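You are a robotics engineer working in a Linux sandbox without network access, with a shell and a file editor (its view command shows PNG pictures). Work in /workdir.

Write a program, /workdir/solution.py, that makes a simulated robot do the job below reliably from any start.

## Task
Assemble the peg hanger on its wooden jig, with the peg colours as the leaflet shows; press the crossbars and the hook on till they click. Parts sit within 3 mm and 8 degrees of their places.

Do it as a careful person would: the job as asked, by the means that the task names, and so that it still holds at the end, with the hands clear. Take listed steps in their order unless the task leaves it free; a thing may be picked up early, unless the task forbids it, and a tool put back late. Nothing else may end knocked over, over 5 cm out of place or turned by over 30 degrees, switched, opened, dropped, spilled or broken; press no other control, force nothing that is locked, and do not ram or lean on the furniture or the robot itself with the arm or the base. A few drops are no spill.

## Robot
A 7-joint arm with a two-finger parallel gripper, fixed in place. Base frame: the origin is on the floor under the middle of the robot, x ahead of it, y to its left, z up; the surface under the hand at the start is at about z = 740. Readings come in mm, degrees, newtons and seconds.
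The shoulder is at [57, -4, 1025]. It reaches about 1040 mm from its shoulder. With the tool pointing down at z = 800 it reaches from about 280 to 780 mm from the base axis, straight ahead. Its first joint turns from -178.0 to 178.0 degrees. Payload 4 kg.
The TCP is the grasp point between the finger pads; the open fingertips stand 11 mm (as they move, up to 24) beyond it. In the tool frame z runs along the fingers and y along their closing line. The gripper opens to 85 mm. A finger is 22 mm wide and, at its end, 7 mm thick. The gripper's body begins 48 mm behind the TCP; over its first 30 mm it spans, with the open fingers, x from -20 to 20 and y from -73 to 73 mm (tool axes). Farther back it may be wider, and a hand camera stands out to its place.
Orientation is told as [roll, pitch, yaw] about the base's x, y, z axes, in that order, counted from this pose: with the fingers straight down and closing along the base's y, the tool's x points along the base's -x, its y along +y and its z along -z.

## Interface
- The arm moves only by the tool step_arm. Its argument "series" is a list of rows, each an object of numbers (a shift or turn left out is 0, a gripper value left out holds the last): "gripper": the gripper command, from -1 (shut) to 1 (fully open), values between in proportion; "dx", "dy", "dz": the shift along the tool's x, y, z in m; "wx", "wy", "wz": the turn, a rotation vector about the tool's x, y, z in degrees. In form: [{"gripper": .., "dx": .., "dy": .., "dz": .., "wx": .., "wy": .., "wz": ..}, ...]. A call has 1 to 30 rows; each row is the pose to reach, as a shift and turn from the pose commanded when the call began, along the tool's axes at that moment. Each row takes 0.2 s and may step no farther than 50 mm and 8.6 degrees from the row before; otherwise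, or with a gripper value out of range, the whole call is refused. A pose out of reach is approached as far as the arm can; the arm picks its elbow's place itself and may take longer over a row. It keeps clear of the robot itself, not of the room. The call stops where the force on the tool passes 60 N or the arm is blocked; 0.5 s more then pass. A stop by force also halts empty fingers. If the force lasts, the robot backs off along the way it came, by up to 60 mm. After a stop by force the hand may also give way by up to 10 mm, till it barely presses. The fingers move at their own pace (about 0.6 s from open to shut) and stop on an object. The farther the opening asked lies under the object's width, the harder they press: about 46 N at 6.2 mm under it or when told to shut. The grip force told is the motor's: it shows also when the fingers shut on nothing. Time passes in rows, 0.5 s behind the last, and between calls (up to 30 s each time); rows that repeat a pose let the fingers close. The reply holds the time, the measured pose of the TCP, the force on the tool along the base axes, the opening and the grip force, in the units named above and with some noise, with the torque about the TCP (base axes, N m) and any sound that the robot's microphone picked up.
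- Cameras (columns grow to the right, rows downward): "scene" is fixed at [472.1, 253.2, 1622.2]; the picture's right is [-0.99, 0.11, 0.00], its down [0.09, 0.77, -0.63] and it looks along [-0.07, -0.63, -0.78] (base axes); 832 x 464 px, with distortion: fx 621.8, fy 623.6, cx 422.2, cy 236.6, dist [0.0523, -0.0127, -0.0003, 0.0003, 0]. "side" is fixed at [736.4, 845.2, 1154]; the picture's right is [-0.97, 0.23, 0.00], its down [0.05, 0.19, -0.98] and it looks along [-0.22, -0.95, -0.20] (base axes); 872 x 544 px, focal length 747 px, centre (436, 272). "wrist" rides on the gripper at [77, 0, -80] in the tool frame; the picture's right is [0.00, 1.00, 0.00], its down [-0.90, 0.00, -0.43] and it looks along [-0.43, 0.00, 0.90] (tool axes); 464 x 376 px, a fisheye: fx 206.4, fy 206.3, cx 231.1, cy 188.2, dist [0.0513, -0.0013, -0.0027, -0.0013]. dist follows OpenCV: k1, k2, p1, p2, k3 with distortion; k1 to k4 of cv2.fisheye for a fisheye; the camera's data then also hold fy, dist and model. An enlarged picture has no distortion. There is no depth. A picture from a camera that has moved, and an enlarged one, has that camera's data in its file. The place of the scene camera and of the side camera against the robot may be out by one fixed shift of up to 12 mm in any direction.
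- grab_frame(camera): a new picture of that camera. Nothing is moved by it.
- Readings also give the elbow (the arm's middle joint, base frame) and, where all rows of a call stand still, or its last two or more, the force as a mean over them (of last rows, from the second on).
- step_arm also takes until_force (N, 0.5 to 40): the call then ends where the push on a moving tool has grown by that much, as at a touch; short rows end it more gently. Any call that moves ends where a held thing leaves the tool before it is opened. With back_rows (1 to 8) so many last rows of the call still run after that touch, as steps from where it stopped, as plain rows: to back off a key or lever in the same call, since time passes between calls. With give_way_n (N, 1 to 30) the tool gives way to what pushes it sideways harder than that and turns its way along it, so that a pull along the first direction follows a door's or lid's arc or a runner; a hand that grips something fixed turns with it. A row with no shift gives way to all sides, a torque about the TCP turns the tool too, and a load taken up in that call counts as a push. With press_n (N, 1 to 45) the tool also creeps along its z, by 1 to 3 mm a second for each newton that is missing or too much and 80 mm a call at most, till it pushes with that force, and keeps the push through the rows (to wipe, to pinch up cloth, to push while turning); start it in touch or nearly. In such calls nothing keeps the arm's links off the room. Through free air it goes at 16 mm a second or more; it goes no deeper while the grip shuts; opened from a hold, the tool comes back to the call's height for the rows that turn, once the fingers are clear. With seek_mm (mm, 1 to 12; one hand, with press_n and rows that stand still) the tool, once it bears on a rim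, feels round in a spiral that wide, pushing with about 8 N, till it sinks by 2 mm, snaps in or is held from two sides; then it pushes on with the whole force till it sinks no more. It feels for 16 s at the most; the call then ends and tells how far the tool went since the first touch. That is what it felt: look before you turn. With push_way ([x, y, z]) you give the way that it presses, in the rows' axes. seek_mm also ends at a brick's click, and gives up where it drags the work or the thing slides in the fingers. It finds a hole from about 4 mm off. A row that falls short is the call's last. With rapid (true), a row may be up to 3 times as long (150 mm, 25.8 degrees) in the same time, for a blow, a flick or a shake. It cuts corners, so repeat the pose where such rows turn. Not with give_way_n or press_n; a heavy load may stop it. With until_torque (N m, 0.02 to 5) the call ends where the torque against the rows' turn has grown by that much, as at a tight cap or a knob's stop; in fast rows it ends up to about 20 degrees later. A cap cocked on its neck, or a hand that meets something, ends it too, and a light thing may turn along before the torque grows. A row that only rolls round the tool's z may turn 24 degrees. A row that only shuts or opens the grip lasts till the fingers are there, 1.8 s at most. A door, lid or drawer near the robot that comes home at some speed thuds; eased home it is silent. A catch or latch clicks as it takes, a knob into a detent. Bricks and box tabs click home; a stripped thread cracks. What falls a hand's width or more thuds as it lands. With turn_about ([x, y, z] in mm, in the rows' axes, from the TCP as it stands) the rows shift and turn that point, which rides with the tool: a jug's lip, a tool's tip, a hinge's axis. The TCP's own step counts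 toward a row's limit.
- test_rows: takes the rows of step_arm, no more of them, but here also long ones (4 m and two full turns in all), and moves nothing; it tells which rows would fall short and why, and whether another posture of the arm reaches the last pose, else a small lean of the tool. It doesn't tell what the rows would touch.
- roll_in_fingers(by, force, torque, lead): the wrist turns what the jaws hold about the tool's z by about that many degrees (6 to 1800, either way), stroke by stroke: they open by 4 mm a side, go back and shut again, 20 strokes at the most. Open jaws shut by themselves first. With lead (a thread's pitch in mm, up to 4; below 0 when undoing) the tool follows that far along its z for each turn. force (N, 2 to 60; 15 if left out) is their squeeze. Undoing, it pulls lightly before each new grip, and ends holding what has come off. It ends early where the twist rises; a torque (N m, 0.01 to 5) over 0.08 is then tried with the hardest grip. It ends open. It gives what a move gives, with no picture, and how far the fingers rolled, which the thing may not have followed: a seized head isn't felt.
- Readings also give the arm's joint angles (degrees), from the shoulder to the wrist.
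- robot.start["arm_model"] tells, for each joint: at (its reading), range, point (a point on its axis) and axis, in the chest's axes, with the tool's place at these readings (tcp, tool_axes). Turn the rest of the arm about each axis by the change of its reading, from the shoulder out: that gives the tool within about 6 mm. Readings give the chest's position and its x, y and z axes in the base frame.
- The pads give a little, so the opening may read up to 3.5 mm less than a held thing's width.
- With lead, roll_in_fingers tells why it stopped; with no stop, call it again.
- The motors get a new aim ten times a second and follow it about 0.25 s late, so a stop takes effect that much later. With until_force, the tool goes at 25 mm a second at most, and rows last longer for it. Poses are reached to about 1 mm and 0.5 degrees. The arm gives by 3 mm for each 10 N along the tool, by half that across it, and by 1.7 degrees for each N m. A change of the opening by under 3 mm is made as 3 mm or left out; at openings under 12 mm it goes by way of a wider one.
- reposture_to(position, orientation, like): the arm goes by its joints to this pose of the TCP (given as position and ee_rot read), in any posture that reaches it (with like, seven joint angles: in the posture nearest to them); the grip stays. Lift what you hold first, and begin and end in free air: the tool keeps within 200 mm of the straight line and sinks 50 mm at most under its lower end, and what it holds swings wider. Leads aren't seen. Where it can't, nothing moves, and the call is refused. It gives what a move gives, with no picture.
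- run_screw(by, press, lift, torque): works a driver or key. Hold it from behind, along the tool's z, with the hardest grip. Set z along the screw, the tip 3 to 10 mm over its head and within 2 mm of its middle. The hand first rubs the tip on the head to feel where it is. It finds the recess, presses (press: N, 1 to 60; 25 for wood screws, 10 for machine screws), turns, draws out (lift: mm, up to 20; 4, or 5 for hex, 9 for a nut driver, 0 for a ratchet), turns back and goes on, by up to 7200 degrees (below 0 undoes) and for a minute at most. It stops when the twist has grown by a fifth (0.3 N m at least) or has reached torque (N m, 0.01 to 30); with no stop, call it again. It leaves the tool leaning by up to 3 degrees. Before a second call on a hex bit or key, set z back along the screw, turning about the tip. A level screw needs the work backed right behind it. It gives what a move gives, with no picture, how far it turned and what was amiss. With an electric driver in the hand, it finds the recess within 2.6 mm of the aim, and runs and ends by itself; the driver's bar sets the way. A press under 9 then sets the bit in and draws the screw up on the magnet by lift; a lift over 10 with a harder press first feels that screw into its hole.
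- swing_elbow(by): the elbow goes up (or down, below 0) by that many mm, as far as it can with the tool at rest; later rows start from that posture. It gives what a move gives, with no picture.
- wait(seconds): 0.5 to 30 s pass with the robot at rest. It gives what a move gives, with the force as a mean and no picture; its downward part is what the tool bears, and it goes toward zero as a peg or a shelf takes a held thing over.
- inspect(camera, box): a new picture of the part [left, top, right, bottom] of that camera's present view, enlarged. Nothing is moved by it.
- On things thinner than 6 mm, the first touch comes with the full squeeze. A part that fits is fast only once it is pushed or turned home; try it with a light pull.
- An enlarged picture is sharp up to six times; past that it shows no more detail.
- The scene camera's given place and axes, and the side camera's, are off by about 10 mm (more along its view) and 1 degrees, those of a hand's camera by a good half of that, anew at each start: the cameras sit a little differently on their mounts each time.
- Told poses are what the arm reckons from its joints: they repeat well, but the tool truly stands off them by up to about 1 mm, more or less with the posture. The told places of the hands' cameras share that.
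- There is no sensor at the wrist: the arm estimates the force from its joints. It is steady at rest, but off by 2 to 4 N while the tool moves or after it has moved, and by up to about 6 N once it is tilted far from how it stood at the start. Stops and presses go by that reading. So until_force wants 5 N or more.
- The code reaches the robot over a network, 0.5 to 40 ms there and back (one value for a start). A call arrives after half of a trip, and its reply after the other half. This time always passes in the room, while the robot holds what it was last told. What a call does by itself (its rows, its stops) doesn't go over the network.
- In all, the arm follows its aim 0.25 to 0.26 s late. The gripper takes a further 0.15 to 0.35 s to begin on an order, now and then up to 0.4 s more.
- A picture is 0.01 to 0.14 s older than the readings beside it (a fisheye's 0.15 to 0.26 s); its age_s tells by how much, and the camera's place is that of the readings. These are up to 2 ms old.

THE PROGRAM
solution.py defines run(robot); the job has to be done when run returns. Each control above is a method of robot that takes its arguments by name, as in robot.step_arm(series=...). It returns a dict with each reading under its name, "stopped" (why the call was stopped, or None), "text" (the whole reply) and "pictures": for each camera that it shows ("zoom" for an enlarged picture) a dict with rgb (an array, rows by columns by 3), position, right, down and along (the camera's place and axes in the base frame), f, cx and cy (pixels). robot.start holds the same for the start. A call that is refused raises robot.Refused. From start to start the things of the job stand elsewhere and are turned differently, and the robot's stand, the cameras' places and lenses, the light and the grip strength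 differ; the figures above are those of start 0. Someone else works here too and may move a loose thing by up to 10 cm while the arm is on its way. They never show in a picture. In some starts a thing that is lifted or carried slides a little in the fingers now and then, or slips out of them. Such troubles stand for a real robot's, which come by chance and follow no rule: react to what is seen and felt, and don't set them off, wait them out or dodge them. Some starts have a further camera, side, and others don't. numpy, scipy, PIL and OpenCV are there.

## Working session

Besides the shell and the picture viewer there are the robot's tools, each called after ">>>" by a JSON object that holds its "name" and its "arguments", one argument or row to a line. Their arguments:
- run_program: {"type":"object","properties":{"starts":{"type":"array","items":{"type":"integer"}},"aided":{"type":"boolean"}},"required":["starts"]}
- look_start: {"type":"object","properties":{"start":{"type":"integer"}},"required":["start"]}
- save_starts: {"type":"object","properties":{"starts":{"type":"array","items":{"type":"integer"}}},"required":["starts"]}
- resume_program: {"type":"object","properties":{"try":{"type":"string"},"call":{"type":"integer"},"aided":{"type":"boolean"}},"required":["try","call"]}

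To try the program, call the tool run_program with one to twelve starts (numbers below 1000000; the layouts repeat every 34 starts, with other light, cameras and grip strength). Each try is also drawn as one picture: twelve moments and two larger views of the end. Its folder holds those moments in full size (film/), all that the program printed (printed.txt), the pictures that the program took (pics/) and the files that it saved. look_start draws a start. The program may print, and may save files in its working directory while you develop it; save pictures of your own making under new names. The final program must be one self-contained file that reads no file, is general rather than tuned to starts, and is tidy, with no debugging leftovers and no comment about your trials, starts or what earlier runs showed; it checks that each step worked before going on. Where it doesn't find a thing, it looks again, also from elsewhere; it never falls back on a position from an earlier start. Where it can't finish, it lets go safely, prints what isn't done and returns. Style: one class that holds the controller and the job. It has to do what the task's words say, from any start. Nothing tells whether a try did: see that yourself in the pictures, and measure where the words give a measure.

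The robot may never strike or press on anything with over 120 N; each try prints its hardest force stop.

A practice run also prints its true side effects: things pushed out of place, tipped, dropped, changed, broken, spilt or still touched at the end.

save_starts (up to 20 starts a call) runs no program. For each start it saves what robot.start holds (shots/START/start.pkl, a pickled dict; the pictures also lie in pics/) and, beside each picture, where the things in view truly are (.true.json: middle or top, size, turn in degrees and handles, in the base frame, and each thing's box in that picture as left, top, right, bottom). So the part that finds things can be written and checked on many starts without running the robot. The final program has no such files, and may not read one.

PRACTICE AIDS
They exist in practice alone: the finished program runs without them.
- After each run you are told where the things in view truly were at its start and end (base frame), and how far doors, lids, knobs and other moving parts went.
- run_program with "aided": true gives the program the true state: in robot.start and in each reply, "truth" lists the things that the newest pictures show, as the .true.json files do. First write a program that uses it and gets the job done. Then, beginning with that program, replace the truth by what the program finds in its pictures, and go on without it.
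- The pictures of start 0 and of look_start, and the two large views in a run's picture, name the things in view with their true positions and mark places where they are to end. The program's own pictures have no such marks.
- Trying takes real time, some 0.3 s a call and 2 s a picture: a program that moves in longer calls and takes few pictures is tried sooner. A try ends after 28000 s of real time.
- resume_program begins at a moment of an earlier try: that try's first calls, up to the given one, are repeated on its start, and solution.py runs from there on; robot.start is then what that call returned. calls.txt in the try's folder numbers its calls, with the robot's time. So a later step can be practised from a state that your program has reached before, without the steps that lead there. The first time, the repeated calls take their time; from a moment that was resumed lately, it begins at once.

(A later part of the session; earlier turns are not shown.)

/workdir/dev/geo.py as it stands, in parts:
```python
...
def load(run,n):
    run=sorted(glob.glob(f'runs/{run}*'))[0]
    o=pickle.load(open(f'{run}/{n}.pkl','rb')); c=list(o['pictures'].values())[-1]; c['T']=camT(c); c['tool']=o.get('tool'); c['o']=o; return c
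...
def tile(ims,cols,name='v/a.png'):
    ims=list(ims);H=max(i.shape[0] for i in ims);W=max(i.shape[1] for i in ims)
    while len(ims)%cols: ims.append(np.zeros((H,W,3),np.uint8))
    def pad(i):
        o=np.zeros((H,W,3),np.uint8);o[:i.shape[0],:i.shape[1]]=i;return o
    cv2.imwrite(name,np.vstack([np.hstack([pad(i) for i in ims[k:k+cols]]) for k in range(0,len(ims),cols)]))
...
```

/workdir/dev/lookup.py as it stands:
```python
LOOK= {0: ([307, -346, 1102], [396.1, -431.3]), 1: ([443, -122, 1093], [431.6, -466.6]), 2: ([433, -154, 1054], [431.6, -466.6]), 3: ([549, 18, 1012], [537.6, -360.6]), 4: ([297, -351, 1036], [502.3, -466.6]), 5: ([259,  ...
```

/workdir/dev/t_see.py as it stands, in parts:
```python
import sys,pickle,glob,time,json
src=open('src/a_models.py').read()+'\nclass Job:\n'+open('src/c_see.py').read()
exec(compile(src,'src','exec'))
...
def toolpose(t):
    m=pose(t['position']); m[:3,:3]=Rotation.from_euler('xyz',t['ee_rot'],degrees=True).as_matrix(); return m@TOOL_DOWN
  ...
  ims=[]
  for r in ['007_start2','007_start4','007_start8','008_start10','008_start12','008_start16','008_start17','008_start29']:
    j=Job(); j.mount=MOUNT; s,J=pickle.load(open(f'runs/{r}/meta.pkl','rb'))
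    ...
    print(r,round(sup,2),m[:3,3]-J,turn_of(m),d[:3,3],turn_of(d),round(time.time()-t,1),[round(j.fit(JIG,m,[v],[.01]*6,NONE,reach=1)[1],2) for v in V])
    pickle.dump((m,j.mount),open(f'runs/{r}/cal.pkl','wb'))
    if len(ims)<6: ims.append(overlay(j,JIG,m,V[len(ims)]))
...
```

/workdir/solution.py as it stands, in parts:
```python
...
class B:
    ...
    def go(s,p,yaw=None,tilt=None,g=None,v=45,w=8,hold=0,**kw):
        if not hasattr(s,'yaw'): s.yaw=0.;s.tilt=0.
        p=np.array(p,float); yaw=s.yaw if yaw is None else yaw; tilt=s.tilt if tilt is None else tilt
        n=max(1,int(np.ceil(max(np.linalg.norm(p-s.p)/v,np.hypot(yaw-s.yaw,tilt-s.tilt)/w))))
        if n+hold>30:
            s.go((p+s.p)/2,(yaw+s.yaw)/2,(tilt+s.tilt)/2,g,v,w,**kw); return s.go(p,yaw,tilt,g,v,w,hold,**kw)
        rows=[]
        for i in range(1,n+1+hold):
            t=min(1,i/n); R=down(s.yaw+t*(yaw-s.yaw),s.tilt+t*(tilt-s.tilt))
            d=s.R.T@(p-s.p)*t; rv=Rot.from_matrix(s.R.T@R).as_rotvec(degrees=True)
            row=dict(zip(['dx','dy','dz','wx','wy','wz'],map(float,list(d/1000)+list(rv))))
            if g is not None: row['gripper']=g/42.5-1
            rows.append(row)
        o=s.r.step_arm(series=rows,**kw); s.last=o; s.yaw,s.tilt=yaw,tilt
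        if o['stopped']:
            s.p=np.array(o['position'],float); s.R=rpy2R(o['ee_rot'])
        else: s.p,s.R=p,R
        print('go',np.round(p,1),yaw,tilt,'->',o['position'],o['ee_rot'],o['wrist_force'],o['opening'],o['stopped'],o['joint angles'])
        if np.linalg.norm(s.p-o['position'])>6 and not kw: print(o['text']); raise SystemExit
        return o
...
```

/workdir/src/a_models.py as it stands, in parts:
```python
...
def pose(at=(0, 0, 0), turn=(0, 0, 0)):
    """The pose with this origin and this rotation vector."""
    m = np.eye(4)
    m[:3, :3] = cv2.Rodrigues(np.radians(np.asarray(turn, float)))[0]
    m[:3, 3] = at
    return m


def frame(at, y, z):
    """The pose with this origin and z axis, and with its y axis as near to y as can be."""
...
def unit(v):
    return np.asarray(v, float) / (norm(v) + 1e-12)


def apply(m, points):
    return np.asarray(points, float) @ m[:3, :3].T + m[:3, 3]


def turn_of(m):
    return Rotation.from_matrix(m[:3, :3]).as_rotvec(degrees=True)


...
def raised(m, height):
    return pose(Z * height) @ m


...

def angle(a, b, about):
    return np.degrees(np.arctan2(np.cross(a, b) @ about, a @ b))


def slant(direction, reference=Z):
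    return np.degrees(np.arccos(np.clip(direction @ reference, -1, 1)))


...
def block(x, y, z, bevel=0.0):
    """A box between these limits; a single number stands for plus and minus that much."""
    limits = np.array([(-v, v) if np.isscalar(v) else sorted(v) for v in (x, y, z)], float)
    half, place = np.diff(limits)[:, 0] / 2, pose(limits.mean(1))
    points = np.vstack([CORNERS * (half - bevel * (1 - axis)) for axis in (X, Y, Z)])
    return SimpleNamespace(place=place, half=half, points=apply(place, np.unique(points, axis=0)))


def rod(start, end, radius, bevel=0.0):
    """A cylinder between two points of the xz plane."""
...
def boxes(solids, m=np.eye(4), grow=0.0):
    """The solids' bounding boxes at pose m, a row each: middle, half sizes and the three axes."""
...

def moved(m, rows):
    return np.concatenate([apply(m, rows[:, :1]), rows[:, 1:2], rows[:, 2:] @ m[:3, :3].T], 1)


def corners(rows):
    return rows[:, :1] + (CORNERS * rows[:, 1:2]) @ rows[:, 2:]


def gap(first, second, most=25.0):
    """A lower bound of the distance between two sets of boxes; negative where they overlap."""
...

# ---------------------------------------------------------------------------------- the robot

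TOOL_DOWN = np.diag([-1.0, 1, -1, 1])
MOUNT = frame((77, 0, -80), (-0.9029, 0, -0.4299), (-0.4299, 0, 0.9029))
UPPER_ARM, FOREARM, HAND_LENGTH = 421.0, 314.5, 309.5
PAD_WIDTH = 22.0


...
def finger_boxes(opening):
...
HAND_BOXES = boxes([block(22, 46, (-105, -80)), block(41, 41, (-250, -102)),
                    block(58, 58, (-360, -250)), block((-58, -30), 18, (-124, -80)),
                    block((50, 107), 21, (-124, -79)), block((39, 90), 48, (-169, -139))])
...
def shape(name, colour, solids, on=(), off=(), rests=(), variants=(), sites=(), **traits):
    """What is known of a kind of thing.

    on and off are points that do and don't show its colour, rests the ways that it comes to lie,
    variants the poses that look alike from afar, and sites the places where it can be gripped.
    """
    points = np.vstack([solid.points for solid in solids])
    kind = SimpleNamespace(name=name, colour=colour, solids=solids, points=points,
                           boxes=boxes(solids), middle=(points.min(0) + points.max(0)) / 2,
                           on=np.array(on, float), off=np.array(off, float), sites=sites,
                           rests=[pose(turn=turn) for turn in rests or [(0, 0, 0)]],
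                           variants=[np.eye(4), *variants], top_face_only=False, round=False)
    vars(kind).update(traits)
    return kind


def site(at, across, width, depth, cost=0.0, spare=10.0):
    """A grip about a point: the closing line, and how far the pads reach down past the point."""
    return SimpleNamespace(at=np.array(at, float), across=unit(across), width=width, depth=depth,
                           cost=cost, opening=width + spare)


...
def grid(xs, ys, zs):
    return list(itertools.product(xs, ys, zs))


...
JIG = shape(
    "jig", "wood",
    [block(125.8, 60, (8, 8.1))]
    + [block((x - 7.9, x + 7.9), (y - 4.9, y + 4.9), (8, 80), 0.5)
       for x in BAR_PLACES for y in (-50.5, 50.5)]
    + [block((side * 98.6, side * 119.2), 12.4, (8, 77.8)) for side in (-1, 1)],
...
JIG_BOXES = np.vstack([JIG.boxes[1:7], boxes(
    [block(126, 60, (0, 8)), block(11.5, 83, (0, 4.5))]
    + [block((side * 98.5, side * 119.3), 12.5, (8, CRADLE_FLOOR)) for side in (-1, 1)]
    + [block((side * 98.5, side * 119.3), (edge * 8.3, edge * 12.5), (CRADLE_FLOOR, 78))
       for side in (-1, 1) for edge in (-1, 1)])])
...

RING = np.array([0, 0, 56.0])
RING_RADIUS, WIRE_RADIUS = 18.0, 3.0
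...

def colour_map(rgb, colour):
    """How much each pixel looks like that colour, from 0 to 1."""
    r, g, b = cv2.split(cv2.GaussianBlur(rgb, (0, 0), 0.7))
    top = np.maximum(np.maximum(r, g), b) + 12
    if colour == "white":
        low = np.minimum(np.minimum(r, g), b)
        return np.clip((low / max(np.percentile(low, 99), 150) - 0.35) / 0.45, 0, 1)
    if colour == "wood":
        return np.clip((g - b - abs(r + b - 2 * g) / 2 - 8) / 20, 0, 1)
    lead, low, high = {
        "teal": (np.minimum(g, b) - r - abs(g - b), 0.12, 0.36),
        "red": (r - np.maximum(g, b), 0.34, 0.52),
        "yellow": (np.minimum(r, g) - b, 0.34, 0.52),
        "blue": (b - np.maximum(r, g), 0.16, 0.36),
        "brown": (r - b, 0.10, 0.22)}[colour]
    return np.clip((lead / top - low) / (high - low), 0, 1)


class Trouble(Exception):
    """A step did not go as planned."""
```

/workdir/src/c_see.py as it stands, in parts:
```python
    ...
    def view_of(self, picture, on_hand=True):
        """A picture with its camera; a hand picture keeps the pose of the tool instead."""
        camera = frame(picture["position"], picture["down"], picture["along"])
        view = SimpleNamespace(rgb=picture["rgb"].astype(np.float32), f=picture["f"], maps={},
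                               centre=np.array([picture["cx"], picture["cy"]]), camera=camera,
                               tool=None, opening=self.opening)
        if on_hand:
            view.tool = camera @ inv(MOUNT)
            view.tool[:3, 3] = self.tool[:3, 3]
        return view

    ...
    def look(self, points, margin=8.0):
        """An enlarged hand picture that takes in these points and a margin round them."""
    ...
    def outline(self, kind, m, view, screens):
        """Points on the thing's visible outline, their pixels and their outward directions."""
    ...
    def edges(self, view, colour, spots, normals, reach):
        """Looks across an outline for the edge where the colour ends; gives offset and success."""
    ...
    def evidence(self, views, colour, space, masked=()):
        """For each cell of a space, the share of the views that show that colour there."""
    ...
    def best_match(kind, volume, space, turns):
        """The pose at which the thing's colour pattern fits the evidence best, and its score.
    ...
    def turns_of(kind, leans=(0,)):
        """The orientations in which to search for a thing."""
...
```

View /workdir/v/a.png

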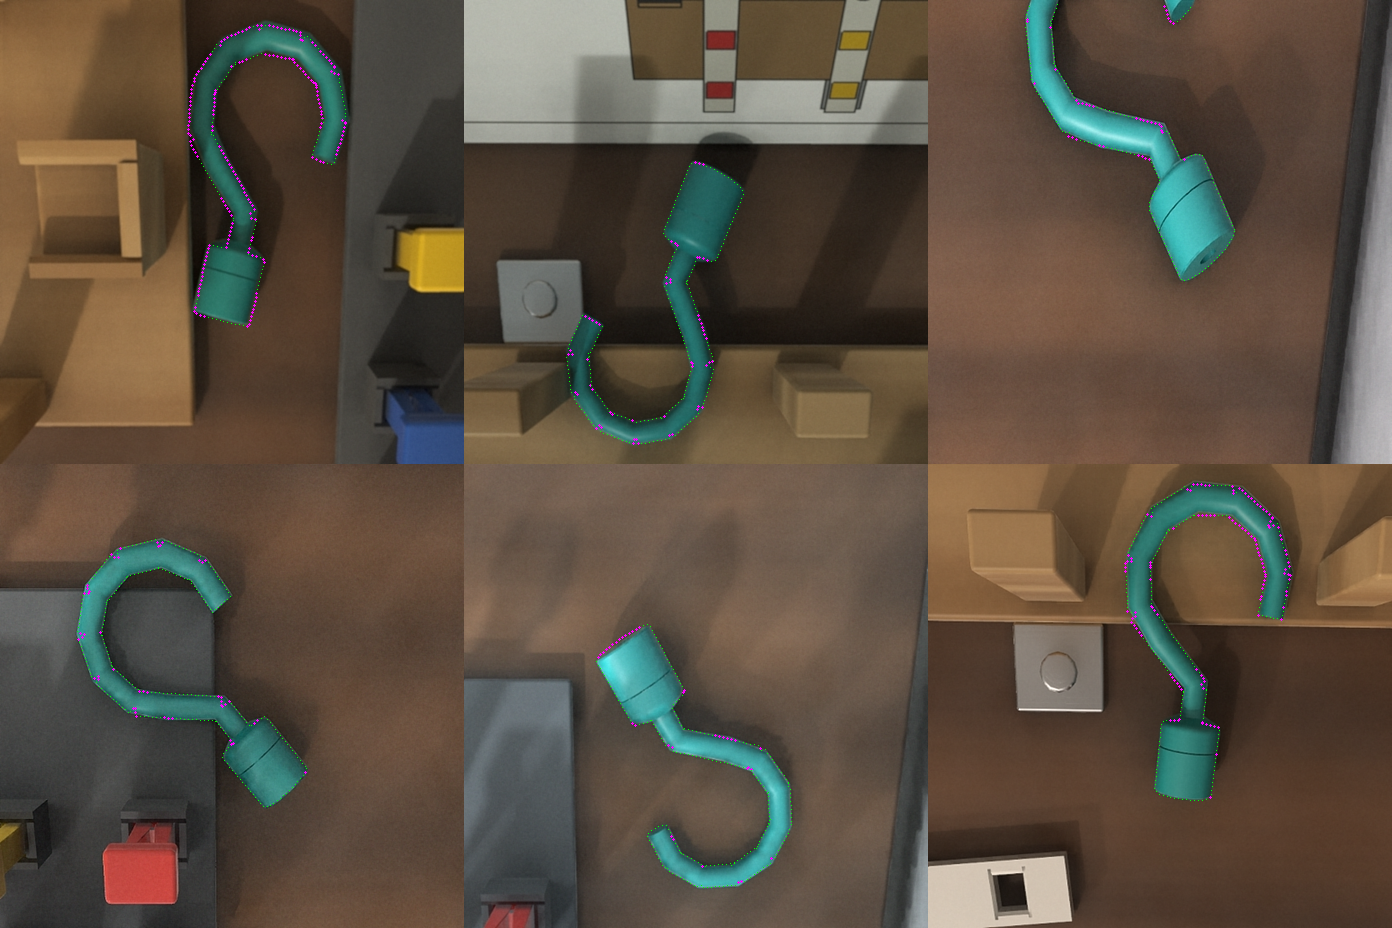

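```bash
cd /workdir; df -h . | tail -1; python - <<'E'
s=open('src/a_models.py').read()
a=s.index('RING = np.array'); b=s.index('def colour_map')
s=s[:a]+'''RING, RING_RADIUS, WIRE_RADIUS = Z * 51.5, 18.0, 3.0


def ring_ray(degrees):
    return X * np.sin(np.radians(degrees)) + Z * np.cos(np.radians(degrees))


WIRE = [Z * 17, Z * 27] + [RING + RING_RADIUS * ring_ray(a) for a in np.linspace(-115, 110, 8)]
HOOK = shape(
    "hook", "teal",
    [rod((0, 0, 0), (0, 0, 18), 8, 0.3)]
    + [rod(a, b, WIRE_RADIUS) for a, b in zip(WIRE, WIRE[1:])],
    on=[Z * 9, WIRE[5], Z * 3, Z * 15, (WIRE[1] + WIRE[2]) / 2] + WIRE[1:],
    off=[RING, RING + 8 * Z, RING - 8 * X, Z * -7, Z * 80, (13, 0, 29), (-14, 0, 23)],
    rests=[(0, 0, 0), (95, 0, 0), (-95, 0, 0)], entry=11.0, clicks=True,
    sites=[site(Z * 10, X, 16, 6), site(Z * 17, X, 16, 7, 2), site(Z * 24, Y, 6, 4.5, 0, 16)]
    + [site(RING + 15.6 * ring_ray(a), ring_ray(a), 11, 2.5, 12, 8) for a in range(-75, 76, 15)])


'''+s[b:]
open('src/a_models.py','w').write(s)
E
cat > dev/t_ik.py <<'E'
import sys; sys.path.insert(0,'dev')
from t_see import *
def ik(tool,sh):
    line=tool[:3,3]-tool[:3,2]*HAND_LENGTH-sh; span=norm(line)
    along=(UPPER_ARM**2-FOREARM**2+span**2)/(2*span)
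    elbow=unit(line)*along+unit(np.cross(np.cross(line,Z),line))*np.sqrt(max(UPPER_ARM**2-along**2,0))
    fore=unit(line-elbow); k=unit(np.cross(fore,tool[:3,2]))
    return span,slant(fore,tool[:3,2]),angle(-k,tool[:3,1],-tool[:3,2])
for f in sorted(glob.glob('runs/00[78]_start[48]/[jbrh]*.pkl'))[:22]:
    t=pickle.load(open(f,'rb'))['tool']; print(f[5:],np.array(ik(toolpose(t),np.array([60,0,1024.6]))),t['joint angles'])
exec(open('dev/lookup.py').read())
out=[]
for s in range(34):
    o=pickle.load(open(f'shots/{s}/start.pkl','rb')); j=Job(); j.mount=MOUNT; j.tool=toolpose(o); j.opening=85
    v=j.view_of(o['pictures']['scene'],False)
    sp=SimpleNamespace(origin=pose((-100,-950,748)),step=np.array([5,5,5.]),size=(220,380,1))
    vol=j.evidence([v],'wood',sp)
    sc,m=j.best_match(JIG,vol,sp,j.turns_of(JIG)[:36])
    print(s,round(sc,2),(m[:2,3]-LOOK[s][1]).round(),turn_of(m)[2].round(),o['chest position'],end=' | ' if s%2==0 else '\n')
E
python dev/t_ik.py; ls runs/004_start0/*.pkl | xargs -n1 basename | tr '\n' ' '
```

```text
/dev/vda        252G  1.9G   80G   3% /
007_start4/b0.pkl [680.29  88.73  77.58] [-47.3, 52.4, -47.2, 43.9, 35.9, 93.9, 61.7]
007_start4/h0.pkl [680.62  82.41   5.54] [-61.9, 56.6, -35.8, 43.9, 29.5, 85.8, -7.1]
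007_start4/h1.pkl [681.31  82.63 -84.  ] [-57.5, 54.2, -20.2, 44.1, 16.2, 83.7, -91.3]
007_start4/j0.pkl [685.92  93.67 -94.18] [-44.0, 44.1, -8.5, 42.4, 6.1, 93.9, -96.9]
007_start4/j1.pkl [ 660.31   82.22 -111.57] [-27.9, 53.1, 1.5, 52.7, 23.0, 82.0, -110.8]
007_start4/j2.pkl [667.4   84.76 -68.01] [-70.1, 55.0, -19.3, 49.7, -8.7, 82.6, -75.4]
007_start4/j3.pkl [648.55  76.16   1.54] [-57.5, 49.4, -26.2, 56.0, 20.1, 78.2, -9.6]
007_start4/j4.pkl [670.15  85.09 113.44] [-81.7, 64.6, -56.7, 47.8, 24.2, 85.0, 90.2]
007_start4/j5.pkl [658.96  82.26  70.05] [-43.0, 56.3, -34.7, 52.3, 50.4, 91.2, 58.4]
007_start4/r0.pkl [725.82 102.22  23.61] [-72.7, 60.8, -29.1, 17.6, 25.7, 103.5, 18.9]
007_start4/r1.pkl [723.48  98.66 -64.88] [-73.7, 61.9, -22.4, 19.9, 19.9, 99.6, -69.0]
007_start8/b0.pkl [623.42  79.62  65.35] [-40.6, 42.2, -44.0, 63.6, 27.9, 84.2, 47.1]
007_start8/h0.pkl [633.57  73.94  24.2 ] [-78.7, 46.0, -20.4, 61.2, 15.2, 75.1, 15.1]
007_start8/h1.pkl [634.28  74.16 -66.19] [-69.6, 44.4, -0.6, 61.4, 1.0, 74.2, -66.3]
007_start8/j0.pkl [ 616.04   83.   -105.86] [-26.8, 30.1, 4.6, 67.1, -2.5, 83.1, -104.0]
007_start8/j1.pkl [ 608.69   79.04 -125.84] [-9.9, 45.3, 12.8, 69.5, 13.5, 77.2, -119.7]
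007_start8/j2.pkl [551.21  66.7  -66.69] [-61.0, 37.4, -8.3, 83.7, -22.0, 65.2, -70.6]
007_start8/j3.pkl [561.42  64.56  -9.39] [-47.6, 35.6, -20.0, 80.9, 12.8, 65.6, -19.2]
007_start8/j4.pkl [552.84  66.82 115.31] [-86.9, 51.0, -56.5, 82.2, 17.2, 64.0, 80.9]
007_start8/j5.pkl [603.48  78.86  55.75] [-33.4, 47.9, -32.1, 69.7, 42.8, 87.3, 42.5]
007_start8/r0.pkl [611.15  78.23  17.99] [-74.5, 35.5, -21.4, 67.7, 12.4, 79.2, 9.3]
007_start8/r1.pkl [602.21  73.64 -69.95] [-65.7, 35.3, -0.8, 70.9, 0.5, 73.6, -70.2]
0 0.87 [-15. -24.] 45.0 [0.3, -0.0, 1024.6] | 1 0.87 [-6. 12.] 40.0 [-0.2, -0.2, 1024.8]
2 0.72 [-5. -0.] 50.0 [0.1, -0.0, 1024.8] | 3 0.81 [-7.  0.] 45.0 [0.2, 0.0, 1024.8]
4 0.72 [9. 1.] 45.0 [-0.1, -0.0, 1024.8] | 5 0.74 [-6. -9.] 45.0 [0.0, 0.2, 1024.8]
6 0.68 [-31. -35.] 45.0 [-0.1, 0.1, 1025.0] | 7 0.79 [-6. -9.] 40.0 [-0.1, 0.1, 1024.8]
8 0.86 [ 24. -27.] 50.0 [-0.1, -0.1, 1024.8] | 9 0.76 [ 29. -19.] 45.0 [0.1, -0.0, 1024.7]
10 0.84 [ 5. -5.] 50.0 [-0.2, -0.1, 1024.9] | 11 0.87 [  4. -36.] 50.0 [0.0, -0.1, 1024.7]
12 0.73 [-17.  -8.] 40.0 [0.1, 0.1, 1025.0] | 13 0.69 [ 10. -21.] 50.0 [-0.1, 0.2, 1025.0]
14 0.67 [-5. -5.] 45.0 [-0.2, -0.1, 1024.7] | 15 0.83 [-16.  16.] 45.0 [0.2, -0.0, 1024.7]
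16 0.77 [29. -4.] 45.0 [0.0, -0.1, 1024.7] | 17 0.83 [ 55. -26.] 50.0 [-0.1, -0.1, 1024.8]
18 0.68 [ 16. -24.] 45.0 [-0.0, -0.1, 1024.9] | 19 0.79 [ 34. -16.] 50.0 [-0.0, -0.0, 1024.7]
20 0.68 [-1. -4.] 45.0 [-0.1, -0.1, 1024.9] | 21 0.81 [-42.  -9.] 45.0 [-0.3, 0.0, 1024.7]
22 0.86 [ 10. -23.] 45.0 [0.1, -0.1, 1024.7] | 23 0.81 [10. -9.] 45.0 [0.1, -0.1, 1024.8]
24 0.75 [-1. -0.] 50.0 [0.0, -0.0, 1024.8] | 25 0.77 [ -6. -24.] 45.0 [0.2, -0.1, 1024.8]
26 0.74 [-25. -20.] 45.0 [0.3, 0.2, 1024.8] | 27 0.91 [-7.  1.] 45.0 [-0.1, 0.1, 1024.8]
28 0.85 [ -1. -43.] 45.0 [0.1, 0.1, 1024.9] | 29 0.86 [-11.  -0.] 50.0 [0.1, -0.1, 1024.9]
30 0.84 [-11. -18.] 40.0 [0.1, -0.0, 1024.7] | 31 0.78 [  5. -10.] 50.0 [0.0, 0.0, 1024.8]
32 0.83 [ 14. -15.] 50.0 [0.0, 0.1, 1024.6] | 33 0.86 [ -1. -24.] 45.0 [-0.0, 0.0, 1024.7]
l0.pkl l1.pkl l2.pkl l3.pkl l4.pkl l5.pkl l6.pkl l7.pkl l8.pkl s0.pkl s1.pkl s2.pkl s3.pkl s4.pkl s5.pkl s6.pkl s7.pkl 
```

```bash
cd /workdir; cat > dev/t_leaf.py <<'E'
import sys; sys.path.insert(0,'dev')
from t_see import *
ims=[]
for r,names in [('007_start4',['o0','o1','o3']),('008_start17',['o1'])]:
    jig,mount=pickle.load(open(f'runs/{r}/cal.pkl','rb'))
    for n in names:
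        o=pickle.load(open(f'runs/{r}/{n}.pkl','rb')); c=o['pictures']['wrist']
        cam=frame(c['position'],c['down'],c['along'])@inv(MOUNT)@mount
        L=jig@pose((21,-111,0),(30,0,0))
        x,z=np.meshgrid(np.arange(240,-240,-.5),np.arange(330,-20,-.5))
        P=apply(inv(cam)@L,np.stack([x,0*x,z],-1)); rr=norm(P[...,:2],axis=-1); th=np.arctan2(rr,P[...,2]); k=c['dist']
        u=(P[...,:2]*(th*(1+k[0]*th**2+k[1]*th**4+k[2]*th**6+k[3]*th**8)/rr)[...,None]*c['f']+(c['cx'],c['cy'])).astype(np.float32)
        im=cv2.remap(c['rgb'][:,:,::-1].copy(),u,None,cv2.INTER_CUBIC)
        for xx in range(-200,201,50): cv2.putText(im,str(xx),((240-xx)*2-10,690),0,.45,(0,255,0),1); cv2.line(im,((240-xx)*2,655),((240-xx)*2,672),(0,255,0))
        for zz in range(0,301,50): cv2.putText(im,str(zz),(0,(330-zz)*2),0,.45,(0,255,0),1); cv2.line(im,(30,(330-zz)*2),(50,(330-zz)*2),(0,255,0))
        ims.append(im)
tile(ims[1::2],2)
E
python dev/t_leaf.py
```

```text
(no output)
```

View /workdir/v/a.png

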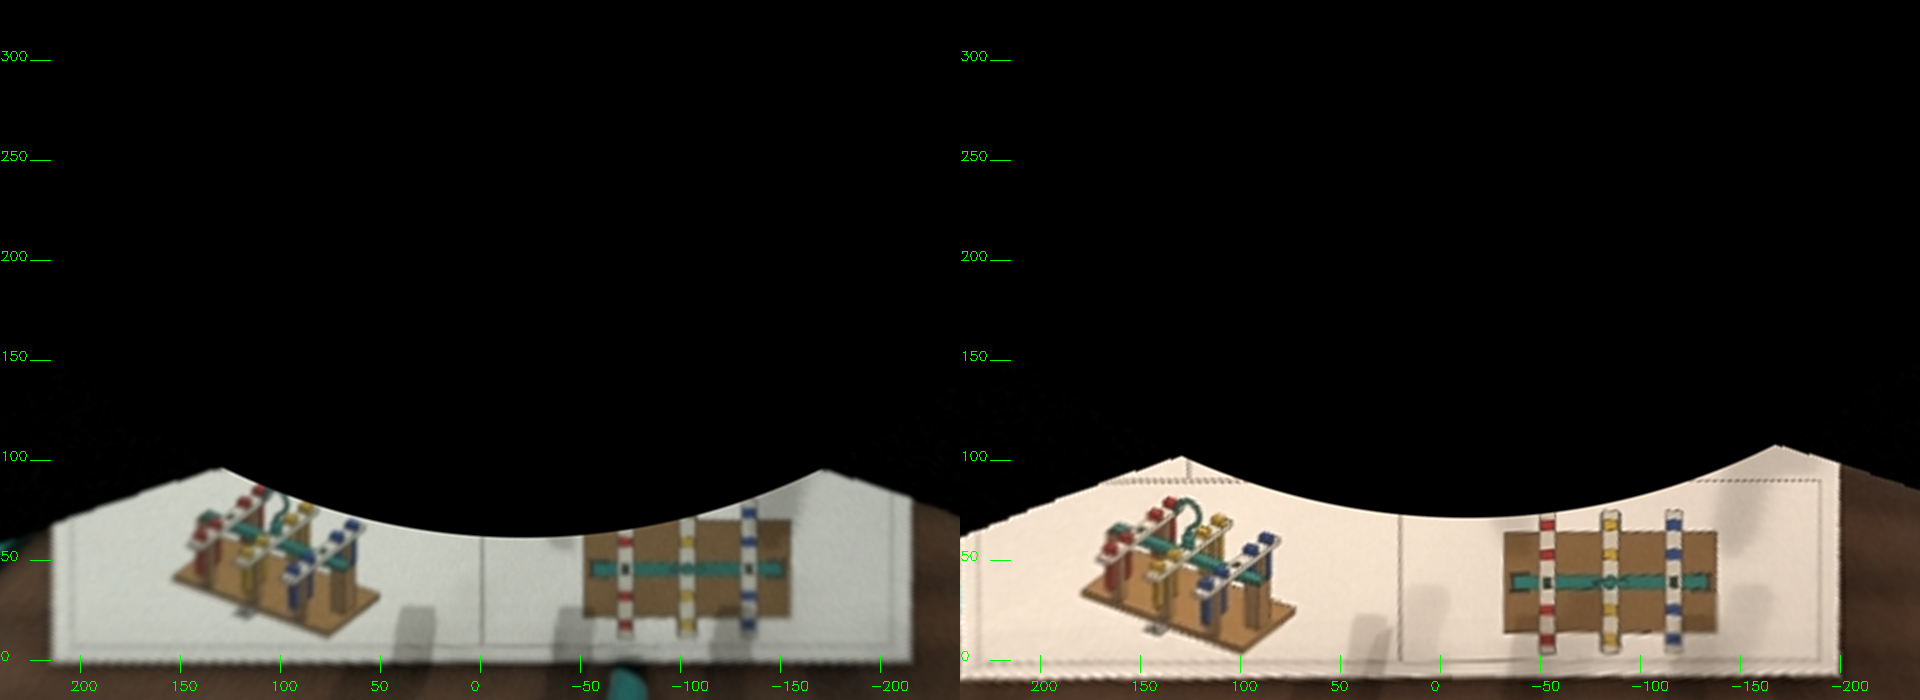

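```bash
cd /workdir; cat > src/b_move.py <<'E'


class Assembler:
    """The controller of the arm, and the job that it does.

    Poses are kept in the jig's frame: its origin is on the table under the middle of the jig,
    x runs to the left along the spine and y toward the robot.
    """

    def __init__(self, robot):
        self.robot, self.mount = robot, MOUNT
        self.origin = pose(Z * TABLE_HEIGHT)
        joints = robot.start["arm_model"]["point"]
        self.shoulder = np.add(robot.start["chest position"], (*joints[0][:2], joints[1][2]))
        self.fixtures, self.things = {}, []
        self.table = self.leaflet = self.held = self.grip = None
        self.clicked = False
        self.note(robot.start)

    # ------------------------------------------------------------------------------ moving

    def note(self, reply):
        """Takes over the readings of a reply."""
        tool = pose(reply["position"])
        tool[:3, :3] = Rotation.from_euler("xyz", reply["ee_rot"], degrees=True).as_matrix()
        self.tool = inv(self.origin) @ tool @ TOOL_DOWN
        self.joints, self.opening = reply["joint angles"], reply["opening"]
        self.push = reply["wrist_force"][2]
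        self.clicked |= "click" in reply["text"].lower()
        return reply["stopped"]

    def step(self, poses, opening=None, **options):
        """Leads the tool through the poses; tells why it was stopped, if it was."""
        for first in range(0, len(poses), 20):
            rows = []
            for m in poses[first:first + 20]:
                local = inv(self.tool) @ m
                values = [*local[:3, 3] / 1000, *turn_of(local)]
                rows.append(dict(zip(("dx", "dy", "dz", "wx", "wy", "wz"), map(float, values))))
                if opening is not None:
                    rows[-1]["gripper"] = float(np.clip(opening / 42.5 - 1, -1, 1))
            stopped = self.note(self.robot.step_arm(series=rows, **options))
            if stopped or distance(self.tool, m) > 25:
                return stopped or "fell short"
        return None

    def posture(self, tool):
        """The arm at a tool pose, elbow up: its bearing and span, the wrist's bend and its roll."""
        tool = self.origin @ tool
        line = tool[:3, 3] - tool[:3, 2] * HAND_LENGTH - self.shoulder
        span = norm(line)
        along = (UPPER_ARM ** 2 - FOREARM ** 2 + span ** 2) / (2 * span)
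        up = unit(Z * span ** 2 - line * line[2]) * np.sqrt(max(UPPER_ARM ** 2 - along ** 2, 0))
        forearm = unit(line * (1 - along / span) - up)
        bend_axis = forearm @ tool[:3, :2]
        return SimpleNamespace(bearing=np.degrees(np.arctan2(line[1], line[0])), span=span,
                               bend=slant(forearm, tool[:3, 2]),
                               roll=np.degrees(np.arctan2(-bend_axis[1], -bend_axis[0])))

    def reaches(self, tool):
        arm = self.posture(tool)
        return arm.span < 727 and 15 < arm.bend < 112 and abs(arm.roll) < 165

    def drawn_in(self, tool):
        """The tool pose, shifted toward the robot as far as the arm needs."""
        inward = unit((apply(inv(self.origin), self.shoulder) - tool[:3, 3]) * (1, 1, 0))
        while self.posture(tool).span > 720 and norm((self.origin @ tool)[:2, 3]) > 350:
            tool = pose(inward * 10) @ tool
        return tool

    def line(self, start, end, stride=42.0):
        """Poses from start to end, turning the way round that the last joint allows."""
        leans = [unit(np.cross(-Z, m[:3, 2])) * slant(m[:3, 2], -Z) for m in (start, end)]
        yaws = [angle(Y, (pose(turn=-lean) @ m)[:3, 1], Z) for lean, m in zip(leans, (start, end))]
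        arms = [self.posture(m) for m in (start, end)]
        turn = yaws[1] - yaws[0]
        allowed = arms[1].roll + arms[1].bearing - arms[0].roll - arms[0].bearing
        if norm(turn_of(inv(start) @ end)) < 10:
            allowed = 0
        turn += 360 * round((allowed - turn) / 360)
        count = max(distance(start, end) / stride,
                    (abs(turn) + norm(leans[1] - leans[0])) / min(7.0, stride / 3))
        return [pose(start[:3, 3] * (1 - t) + end[:3, 3] * t, leans[0] * (1 - t) + leans[1] * t)
                @ pose(turn=Z * (yaws[0] + turn * t)) @ TOOL_DOWN
                for t in np.linspace(0, 1, int(count) + 2)[1:]]

    def obstacles(self, *but):
        things = [moved(thing.pose, thing.kind.boxes) for thing in self.things
                  if not any(thing is other for other in (self.held, *but))]
        return np.vstack([NO_BOXES, *self.fixtures.values(), *things])

    def body(self, opening):
        """The hand with what it holds, as boxes in the tool's frame."""
        held = moved(self.grip, self.held.kind.boxes) if self.held else NO_BOXES
        return np.vstack([HAND_BOXES, finger_boxes(opening), held])

    def travel(self, target, opening=None):
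        """Takes the hand up, over everything and down to a pose in free air."""
        body, obstacles = self.body(max(self.opening, opening or 0)), self.obstacles()
        headroom = 15 + max([95] + [apply(thing.pose, thing.kind.points)[:, 2].max()
                                    for thing in self.things if thing is not self.held])

        def aloft(tool, shift):
            lowest = corners(moved(tool, body))[..., 2].min()
            return self.drawn_in(pose(shift) @ raised(tool, max(0, headroom - lowest)))

        def path(stops, stride):
            return [m for a, b in zip([self.tool] + stops, stops) if not np.allclose(a, b)
                    for m in self.line(a, b, stride) + [b]]

        def room(poses):
            return min([12] + [gap(moved(m, body), obstacles) for m in poses])

        up, over = aloft(self.tool, Z * 0), aloft(target, Z * 0)
        routes = [[up, over, target]] + [
            [up, aloft(up, shift), aloft(over, shift), over, target]
            for shift in ((0, 0, 40), (0, 70, 20), (0, 150, 50), (80, 150, 50))]
        enough = room([self.tool, target]) - 1
        route = max(routes, key=lambda stops: min(enough, room(path(stops, 18))))
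        if room(path(route, 18)) < min(enough, 1):
            raise Trouble("no free way for the hand")
        stopped = self.step(path(route, 42) + [target], opening)
        if stopped:
            raise Trouble(f"the arm was stopped on its way ({stopped})")
        self.settle(target, 1.5)

    def settle(self, target, tolerance=0.15):
        """Moves straight to a pose nearby and corrects what is left of the error."""
        for _ in range(4):
            if (distance(self.tool, target) < tolerance
                    and norm(turn_of(inv(self.tool) @ target)) < tolerance):
                return
            if self.step(self.line(self.tool, target, 20) + [target]):
                break
        if distance(self.tool, target) > max(2.0, tolerance):
            raise Trouble("the arm does not reach its aim")

    def feel(self, target, stride=2.0):
        """Moves slowly and straight to the target; tells whether something was met on the way."""
        return bool(self.step(self.line(self.tool, target, stride) + [target], until_force=8))

    def set_fingers(self, opening):
        self.step([self.tool] * 4, opening)

    def straighten(self, target):
        """Goes to a pose by the joints if the arm is in an awkward posture."""
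        if max(abs(self.joints[2]), abs(self.joints[4])) < 65 and self.joints[1] > 0 \
                and abs(self.joints[6] - self.posture(self.tool).roll) < 60 \
                and self.reaches(self.tool):
            return
        arm, goal = self.posture(target), self.origin @ target @ TOOL_DOWN
        self.note(self.robot.reposture_to(
            position=goal[:3, 3].tolist(),
            orientation=Rotation.from_matrix(goal[:3, :3]).as_euler("xyz", degrees=True).tolist(),
            like=[float(v) for v in (arm.bearing, 25, 0, 70, 0, arm.bend, arm.roll)]))
E
cat > src/d_survey.py <<'E'

    # ------------------------------------------------------------------------------ surveying

    def look_from(self, eye, heading, lean, points=None):
        """Takes the camera to a place and looks at the points, or else at all that lies below."""
        tool = pose(turn=Z * heading) @ TOOL_DOWN @ pose(turn=Y * lean)
        tool[:3, 3] = eye - apply(tool, MOUNT[:3, 3])
        self.travel(self.drawn_in(tool), 85)
        if points is None:
            points = (self.tool @ MOUNT)[:3, 3] * (1, 1, 0) + grid((-190, 190), (-190, 190), [0])
        return self.look(points)

    def spot_jig(self, view, area):
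        """Moves the frame to the jig if the view shows it."""
        volume = self.evidence([view], "wood", area)
        score, m = self.best_match(JIG, volume, area, self.turns_of(JIG))
        if score < 0.5:
            return False
        m[2, 3] = 0
        if (apply(inv(self.origin), self.shoulder) - m[:3, 3]) @ m[:3, 1] < 0:
            m = m @ pose(turn=Z * 180)
        self.move_frame(m)
        return True

    def move_frame(self, m):
        self.origin, self.tool = self.origin @ m, inv(m) @ self.tool

    def find_jig(self):
        """Finds the jig, makes it the frame of all poses and calibrates the hand camera on it."""
        around = space((-300, -950, 8), (950, 950, 8), (5, 5, 5))
        ahead = [pose((400, 0, 330), Z * 180) @ TOOL_DOWN]
        for bearing in (None, -45, 0, 45, -90, 90):
            if bearing is None:
                view = self.view_of(self.robot.start["pictures"]["scene"], on_hand=False)
            else:
                tool = pose(turn=Z * bearing) @ ahead[0] @ pose(turn=Y * 25)
                self.straighten(tool)
                self.travel(tool, 85)
                view = self.look(apply(tool, grid((-300, 100), (-350, 350), [350])))
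            if self.spot_jig(view, around):
                break
        else:
            raise Trouble("the jig is not to be seen")
        self.fixtures["leaflet"] = boxes([block(300, (-20, 0), (0, 320))], pose(Y * -70, X * 30))
        self.straighten(pose((0, 190, 330), Z * 90) @ TOOL_DOWN)
        view = self.look_from((0, 60, 380), 90, 15, grid((-200, 200), (-140, 140), [0]))
        if not self.spot_jig(view, space((-250, -200, 8), (250, 200, 8), (2.5, 2.5, 5))):
            raise Trouble("the jig is not where it seemed to be")
        self.fixtures["jig"] = JIG_BOXES
        views = [self.look_from(eye, heading, lean, JIG.points) for eye, heading, lean in (
            ((0, 10, 310), 90, 15), ((-15, 20, 240), 0, 25), ((-95, 20, 225), 0, -12),
            ((0, -30, 235), 90, 0), ((95, 20, 225), 180, -12), ((15, 20, 240), 180, 25))]
        m, support = self.fit(JIG, np.eye(4), views, (10, 10, 8, 0.01, 0.01, 3), NO_BOXES, 16,
                              calibrate=True)
        if support < 0.55:
            raise Trouble("the jig cannot be measured")
        self.move_frame(m)

    def overview(self, shift=(0, 0, 0)):
        """Pictures that together show the whole table."""
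        return [self.look_from(np.add(eye, shift), 90, 25) for eye in (
            (330, 90, 330), (400, -110, 330), (200, -70, 330), (130, 110, 330), (-40, -70, 330),
            (-110, 110, 330), (-190, -110, 330), (-330, -130, 330), (-310, 70, 330))]
E
cat > src/z_end.py <<'E'


def run(robot):
    Assembler(robot).assemble()
E
python - <<'E'
s=open('src/a_models.py').read()
s=s.replace('''def angle(a, b, about):''','''def distance(a, b):
    return norm(a[:3, 3] - b[:3, 3])


def angle(a, b, about):''')
s=s.replace('''def moved(m, rows):''','''NO_BOXES = boxes([])


def moved(m, rows):''')
s=s.replace('''

# ---------------------------------------------------------------------------------- the robot
''','''

def space(low, high, step=(2.5, 2.5, 4)):
    """A block of space, cut into cells."""
    return SimpleNamespace(origin=pose(low), step=np.array(step, float),
                           size=[int(n) + 1 for n in np.subtract(high, low) / step])


# ---------------------------------------------------------------------------------- the robot
''')
s=s.replace('PAD_WIDTH = 22.0','PAD_WIDTH = 22.0\nTABLE_HEIGHT = 740.0')
s=s.replace('top_face_only=False, round=False)','top_face_only=False, clicks=False)')
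open('src/a_models.py','w').write(s)
s=open('src/c_see.py').read()
s=s.replace('camera = frame(picture["position"], picture["down"], picture["along"])','camera = inv(self.origin) @ frame(picture["position"], picture["down"], picture["along"])')
s=s.replace('space','area')
open('src/c_see.py','w').write(s)
E
cat > dev/debug.py <<'E'


# ================================================================ development only
import sys, pickle, time, os, traceback
np.set_printoptions(suppress=True, linewidth=200, precision=2)
class Rec:
    def __init__(s, r):
        s.r, s.start, s.Refused, s.f, s.n, s.np = r, r.start, r.Refused, open('rec.pkl', 'wb'), 0, 0
        s.save('start', {}, r.start)
    def save(s, name, kw, o):
        o = dict(o)
        if 'pictures' in o: o['pictures'] = {k: dict(p, rgb=cv2.imencode('.png', p['rgb'])[1]) for k, p in o['pictures'].items()}
        pickle.dump((name, kw, o), s.f); s.f.flush()
    def __getattr__(s, name):
        def call(**kw):
            o = getattr(s.r, name)(**kw); s.n += 1; s.save(name, kw, o); return o
        return call
def fmt(m): return f'{np.round(m[:3,3],1)}{np.round(turn_of(m),1)}'
def tfmt(m): return f'{np.round(m[:3,3],1)} psi {angle(Y,m[:3,1],Z):.0f} lean {slant(m[:3,2],-Z):.0f}'
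class Dev(Assembler):
    nfit = 0; save_fits = True
    def log(s, *a): print(f'#{s.robot.n}', *a, file=LOG, flush=True)
    def step(s, poses, opening=None, **o):
        r = super().step(poses, opening, **o); t = s.text
        extra = [l for l in t.split('\n') if l.split(':')[0] not in ('clock','position','ee_rot','wrist_force','wrist_torque','opening','finger_force','joint angles','elbow','chest position','chest axes')]
        s.log(f' step{len(poses)}', '' if opening is None else f'g{opening:.0f}', o or '', tfmt(s.tool), 'err', np.round(s.tool[:3,3]-poses[-1][:3,3],1), 'F', s.last['wrist_force'], 'op', s.opening, s.last['finger_force'], 't', s.last['clock'], r or '', extra or '')
        return r
    def note(s, reply):
        s.text = reply['text']; s.last = reply; return super().note(reply)
    def fit(s, kind, guess, views, spread, screens, reach=5.0, axes=np.eye(4), calibrate=False):
        m, sup = super().fit(kind, guess, views, spread, screens, reach, axes, calibrate)
        s.nfit += 1
        s.log(f' fit{s.nfit} {kind.name} v{len(views)} sup {sup:.2f}', fmt(inv(axes) @ m), 'd', np.round(apply(inv(axes) @ m, kind.middle) - apply(inv(axes) @ guess, kind.middle), 1), np.round(turn_of(inv(axes) @ m @ inv(guess) @ axes), 1))
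        if s.save_fits and len(views) <= 2:
            v = views[-1]; im = v.rgb[:, :, ::-1].astype(np.uint8).copy(); p, sp, n = s.outline(kind, m, v, screens)
            if len(sp):
                o, g = s.edges(v, kind.colour, sp, n, 3)
                for (x, y), gg in zip(sp, g & (abs(o) < 1.5)): cv2.circle(im, (int(round(x)), int(round(y))), 0 if gg else 1, (0, 255, 0) if gg else (255, 0, 255), -1)
            cv2.imwrite(f'{OUT}fit{s.nfit}.jpg', im)
        return m, sup
OUT = ''
def run(robot):
    global LOG
    LOG = open('log.txt', 'w'); job = Dev(Rec(robot)); t = time.process_time()
    try: MAIN(job)
    except Exception: print(traceback.format_exc()[-900:])
    print('calls', job.robot.n, 'cpu', round(time.process_time() - t), 'clock', job.last['clock'])
E
cat > dev/build.py <<'E'
import sys,glob
src=''.join(open(f).read() for f in sorted(glob.glob('src/*.py')))
mode=sys.argv[1] if len(sys.argv)>1 else 'dev'
if mode!='final':
    src+=open('dev/debug.py').read()
    src+=open(sys.argv[2]).read() if len(sys.argv)>2 else 'def MAIN(job): job.assemble()\n'
compile(src,'solution.py','exec'); open('solution.py','w').write(src); print(len(src.split('\n')),'lines')
E
cat > dev/m_survey.py <<'E'
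def MAIN(job):
    job.find_jig(); V=job.overview()
    for v in V: v.maps={}; v.rgb=v.rgb.astype(np.uint8)
    pickle.dump((job.origin,job.mount,job.shoulder,V,job.tool),open('survey.pkl','wb'))
E
python dev/build.py dev dev/m_survey.py
python - <<'E'
import pickle,glob
exec(open('/workdir/solution.py').read())
o=pickle.load(open('/workdir/shots/0/start.pkl','rb'))
j=Assembler(SimpleNamespace(start=o))
for f in sorted(glob.glob('/workdir/runs/007_start8/[jbrh]*.pkl'))[:6]:
    t=pickle.load(open(f,'rb'))['tool']; j.note(t); print(j.posture(j.tool),t['joint angles'])
E
```

```text
790 lines
namespace(bearing=np.float64(-20.24868738881176), span=np.float64(623.169123523082), bend=np.float64(79.58580117204865), roll=np.float64(-114.64361372275984)) [-40.6, 42.2, -44.0, 63.6, 27.9, 84.2, 47.1]
namespace(bearing=np.float64(-69.45061362340098), span=np.float64(633.4683159205454), bend=np.float64(73.92645065993709), roll=np.float64(-155.77562465763714)) [-78.7, 46.0, -20.4, 61.2, 15.2, 75.1, 15.1]
namespace(bearing=np.float64(-69.18947519492411), span=np.float64(634.1752785870905), bend=np.float64(74.14141162069339), roll=np.float64(113.8358264288982)) [-69.6, 44.4, -0.6, 61.4, 1.0, 74.2, -66.3]
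namespace(bearing=np.float64(-29.24096891286113), span=np.float64(615.8217910340298), bend=np.float64(82.9784788823174), roll=np.float64(74.15994002544298)) [-26.8, 30.1, 4.6, 67.1, -2.5, 83.1, -104.0]
namespace(bearing=np.float64(-16.194686313808788), span=np.float64(608.4081681867665), bend=np.float64(79.0015674948474), roll=np.float64(54.15134934992557)) [-9.9, 45.3, 12.8, 69.5, 13.5, 77.2, -119.7]
namespace(bearing=np.float64(-55.99442111852134), span=np.float64(551.0493389109738), bend=np.float64(66.69723632804755), roll=np.float64(113.33817731791012)) [-61.0, 37.4, -8.3, 83.7, -22.0, 65.2, -70.6]
```

```bash
cd /workdir; sed -i 's/np.arctan2(-bend_axis\[1\], -bend_axis\[0\])/np.arctan2(bend_axis[1], bend_axis[0])/' src/b_move.py; python dev/build.py dev dev/m_survey.py
```

```text
790 lines
```

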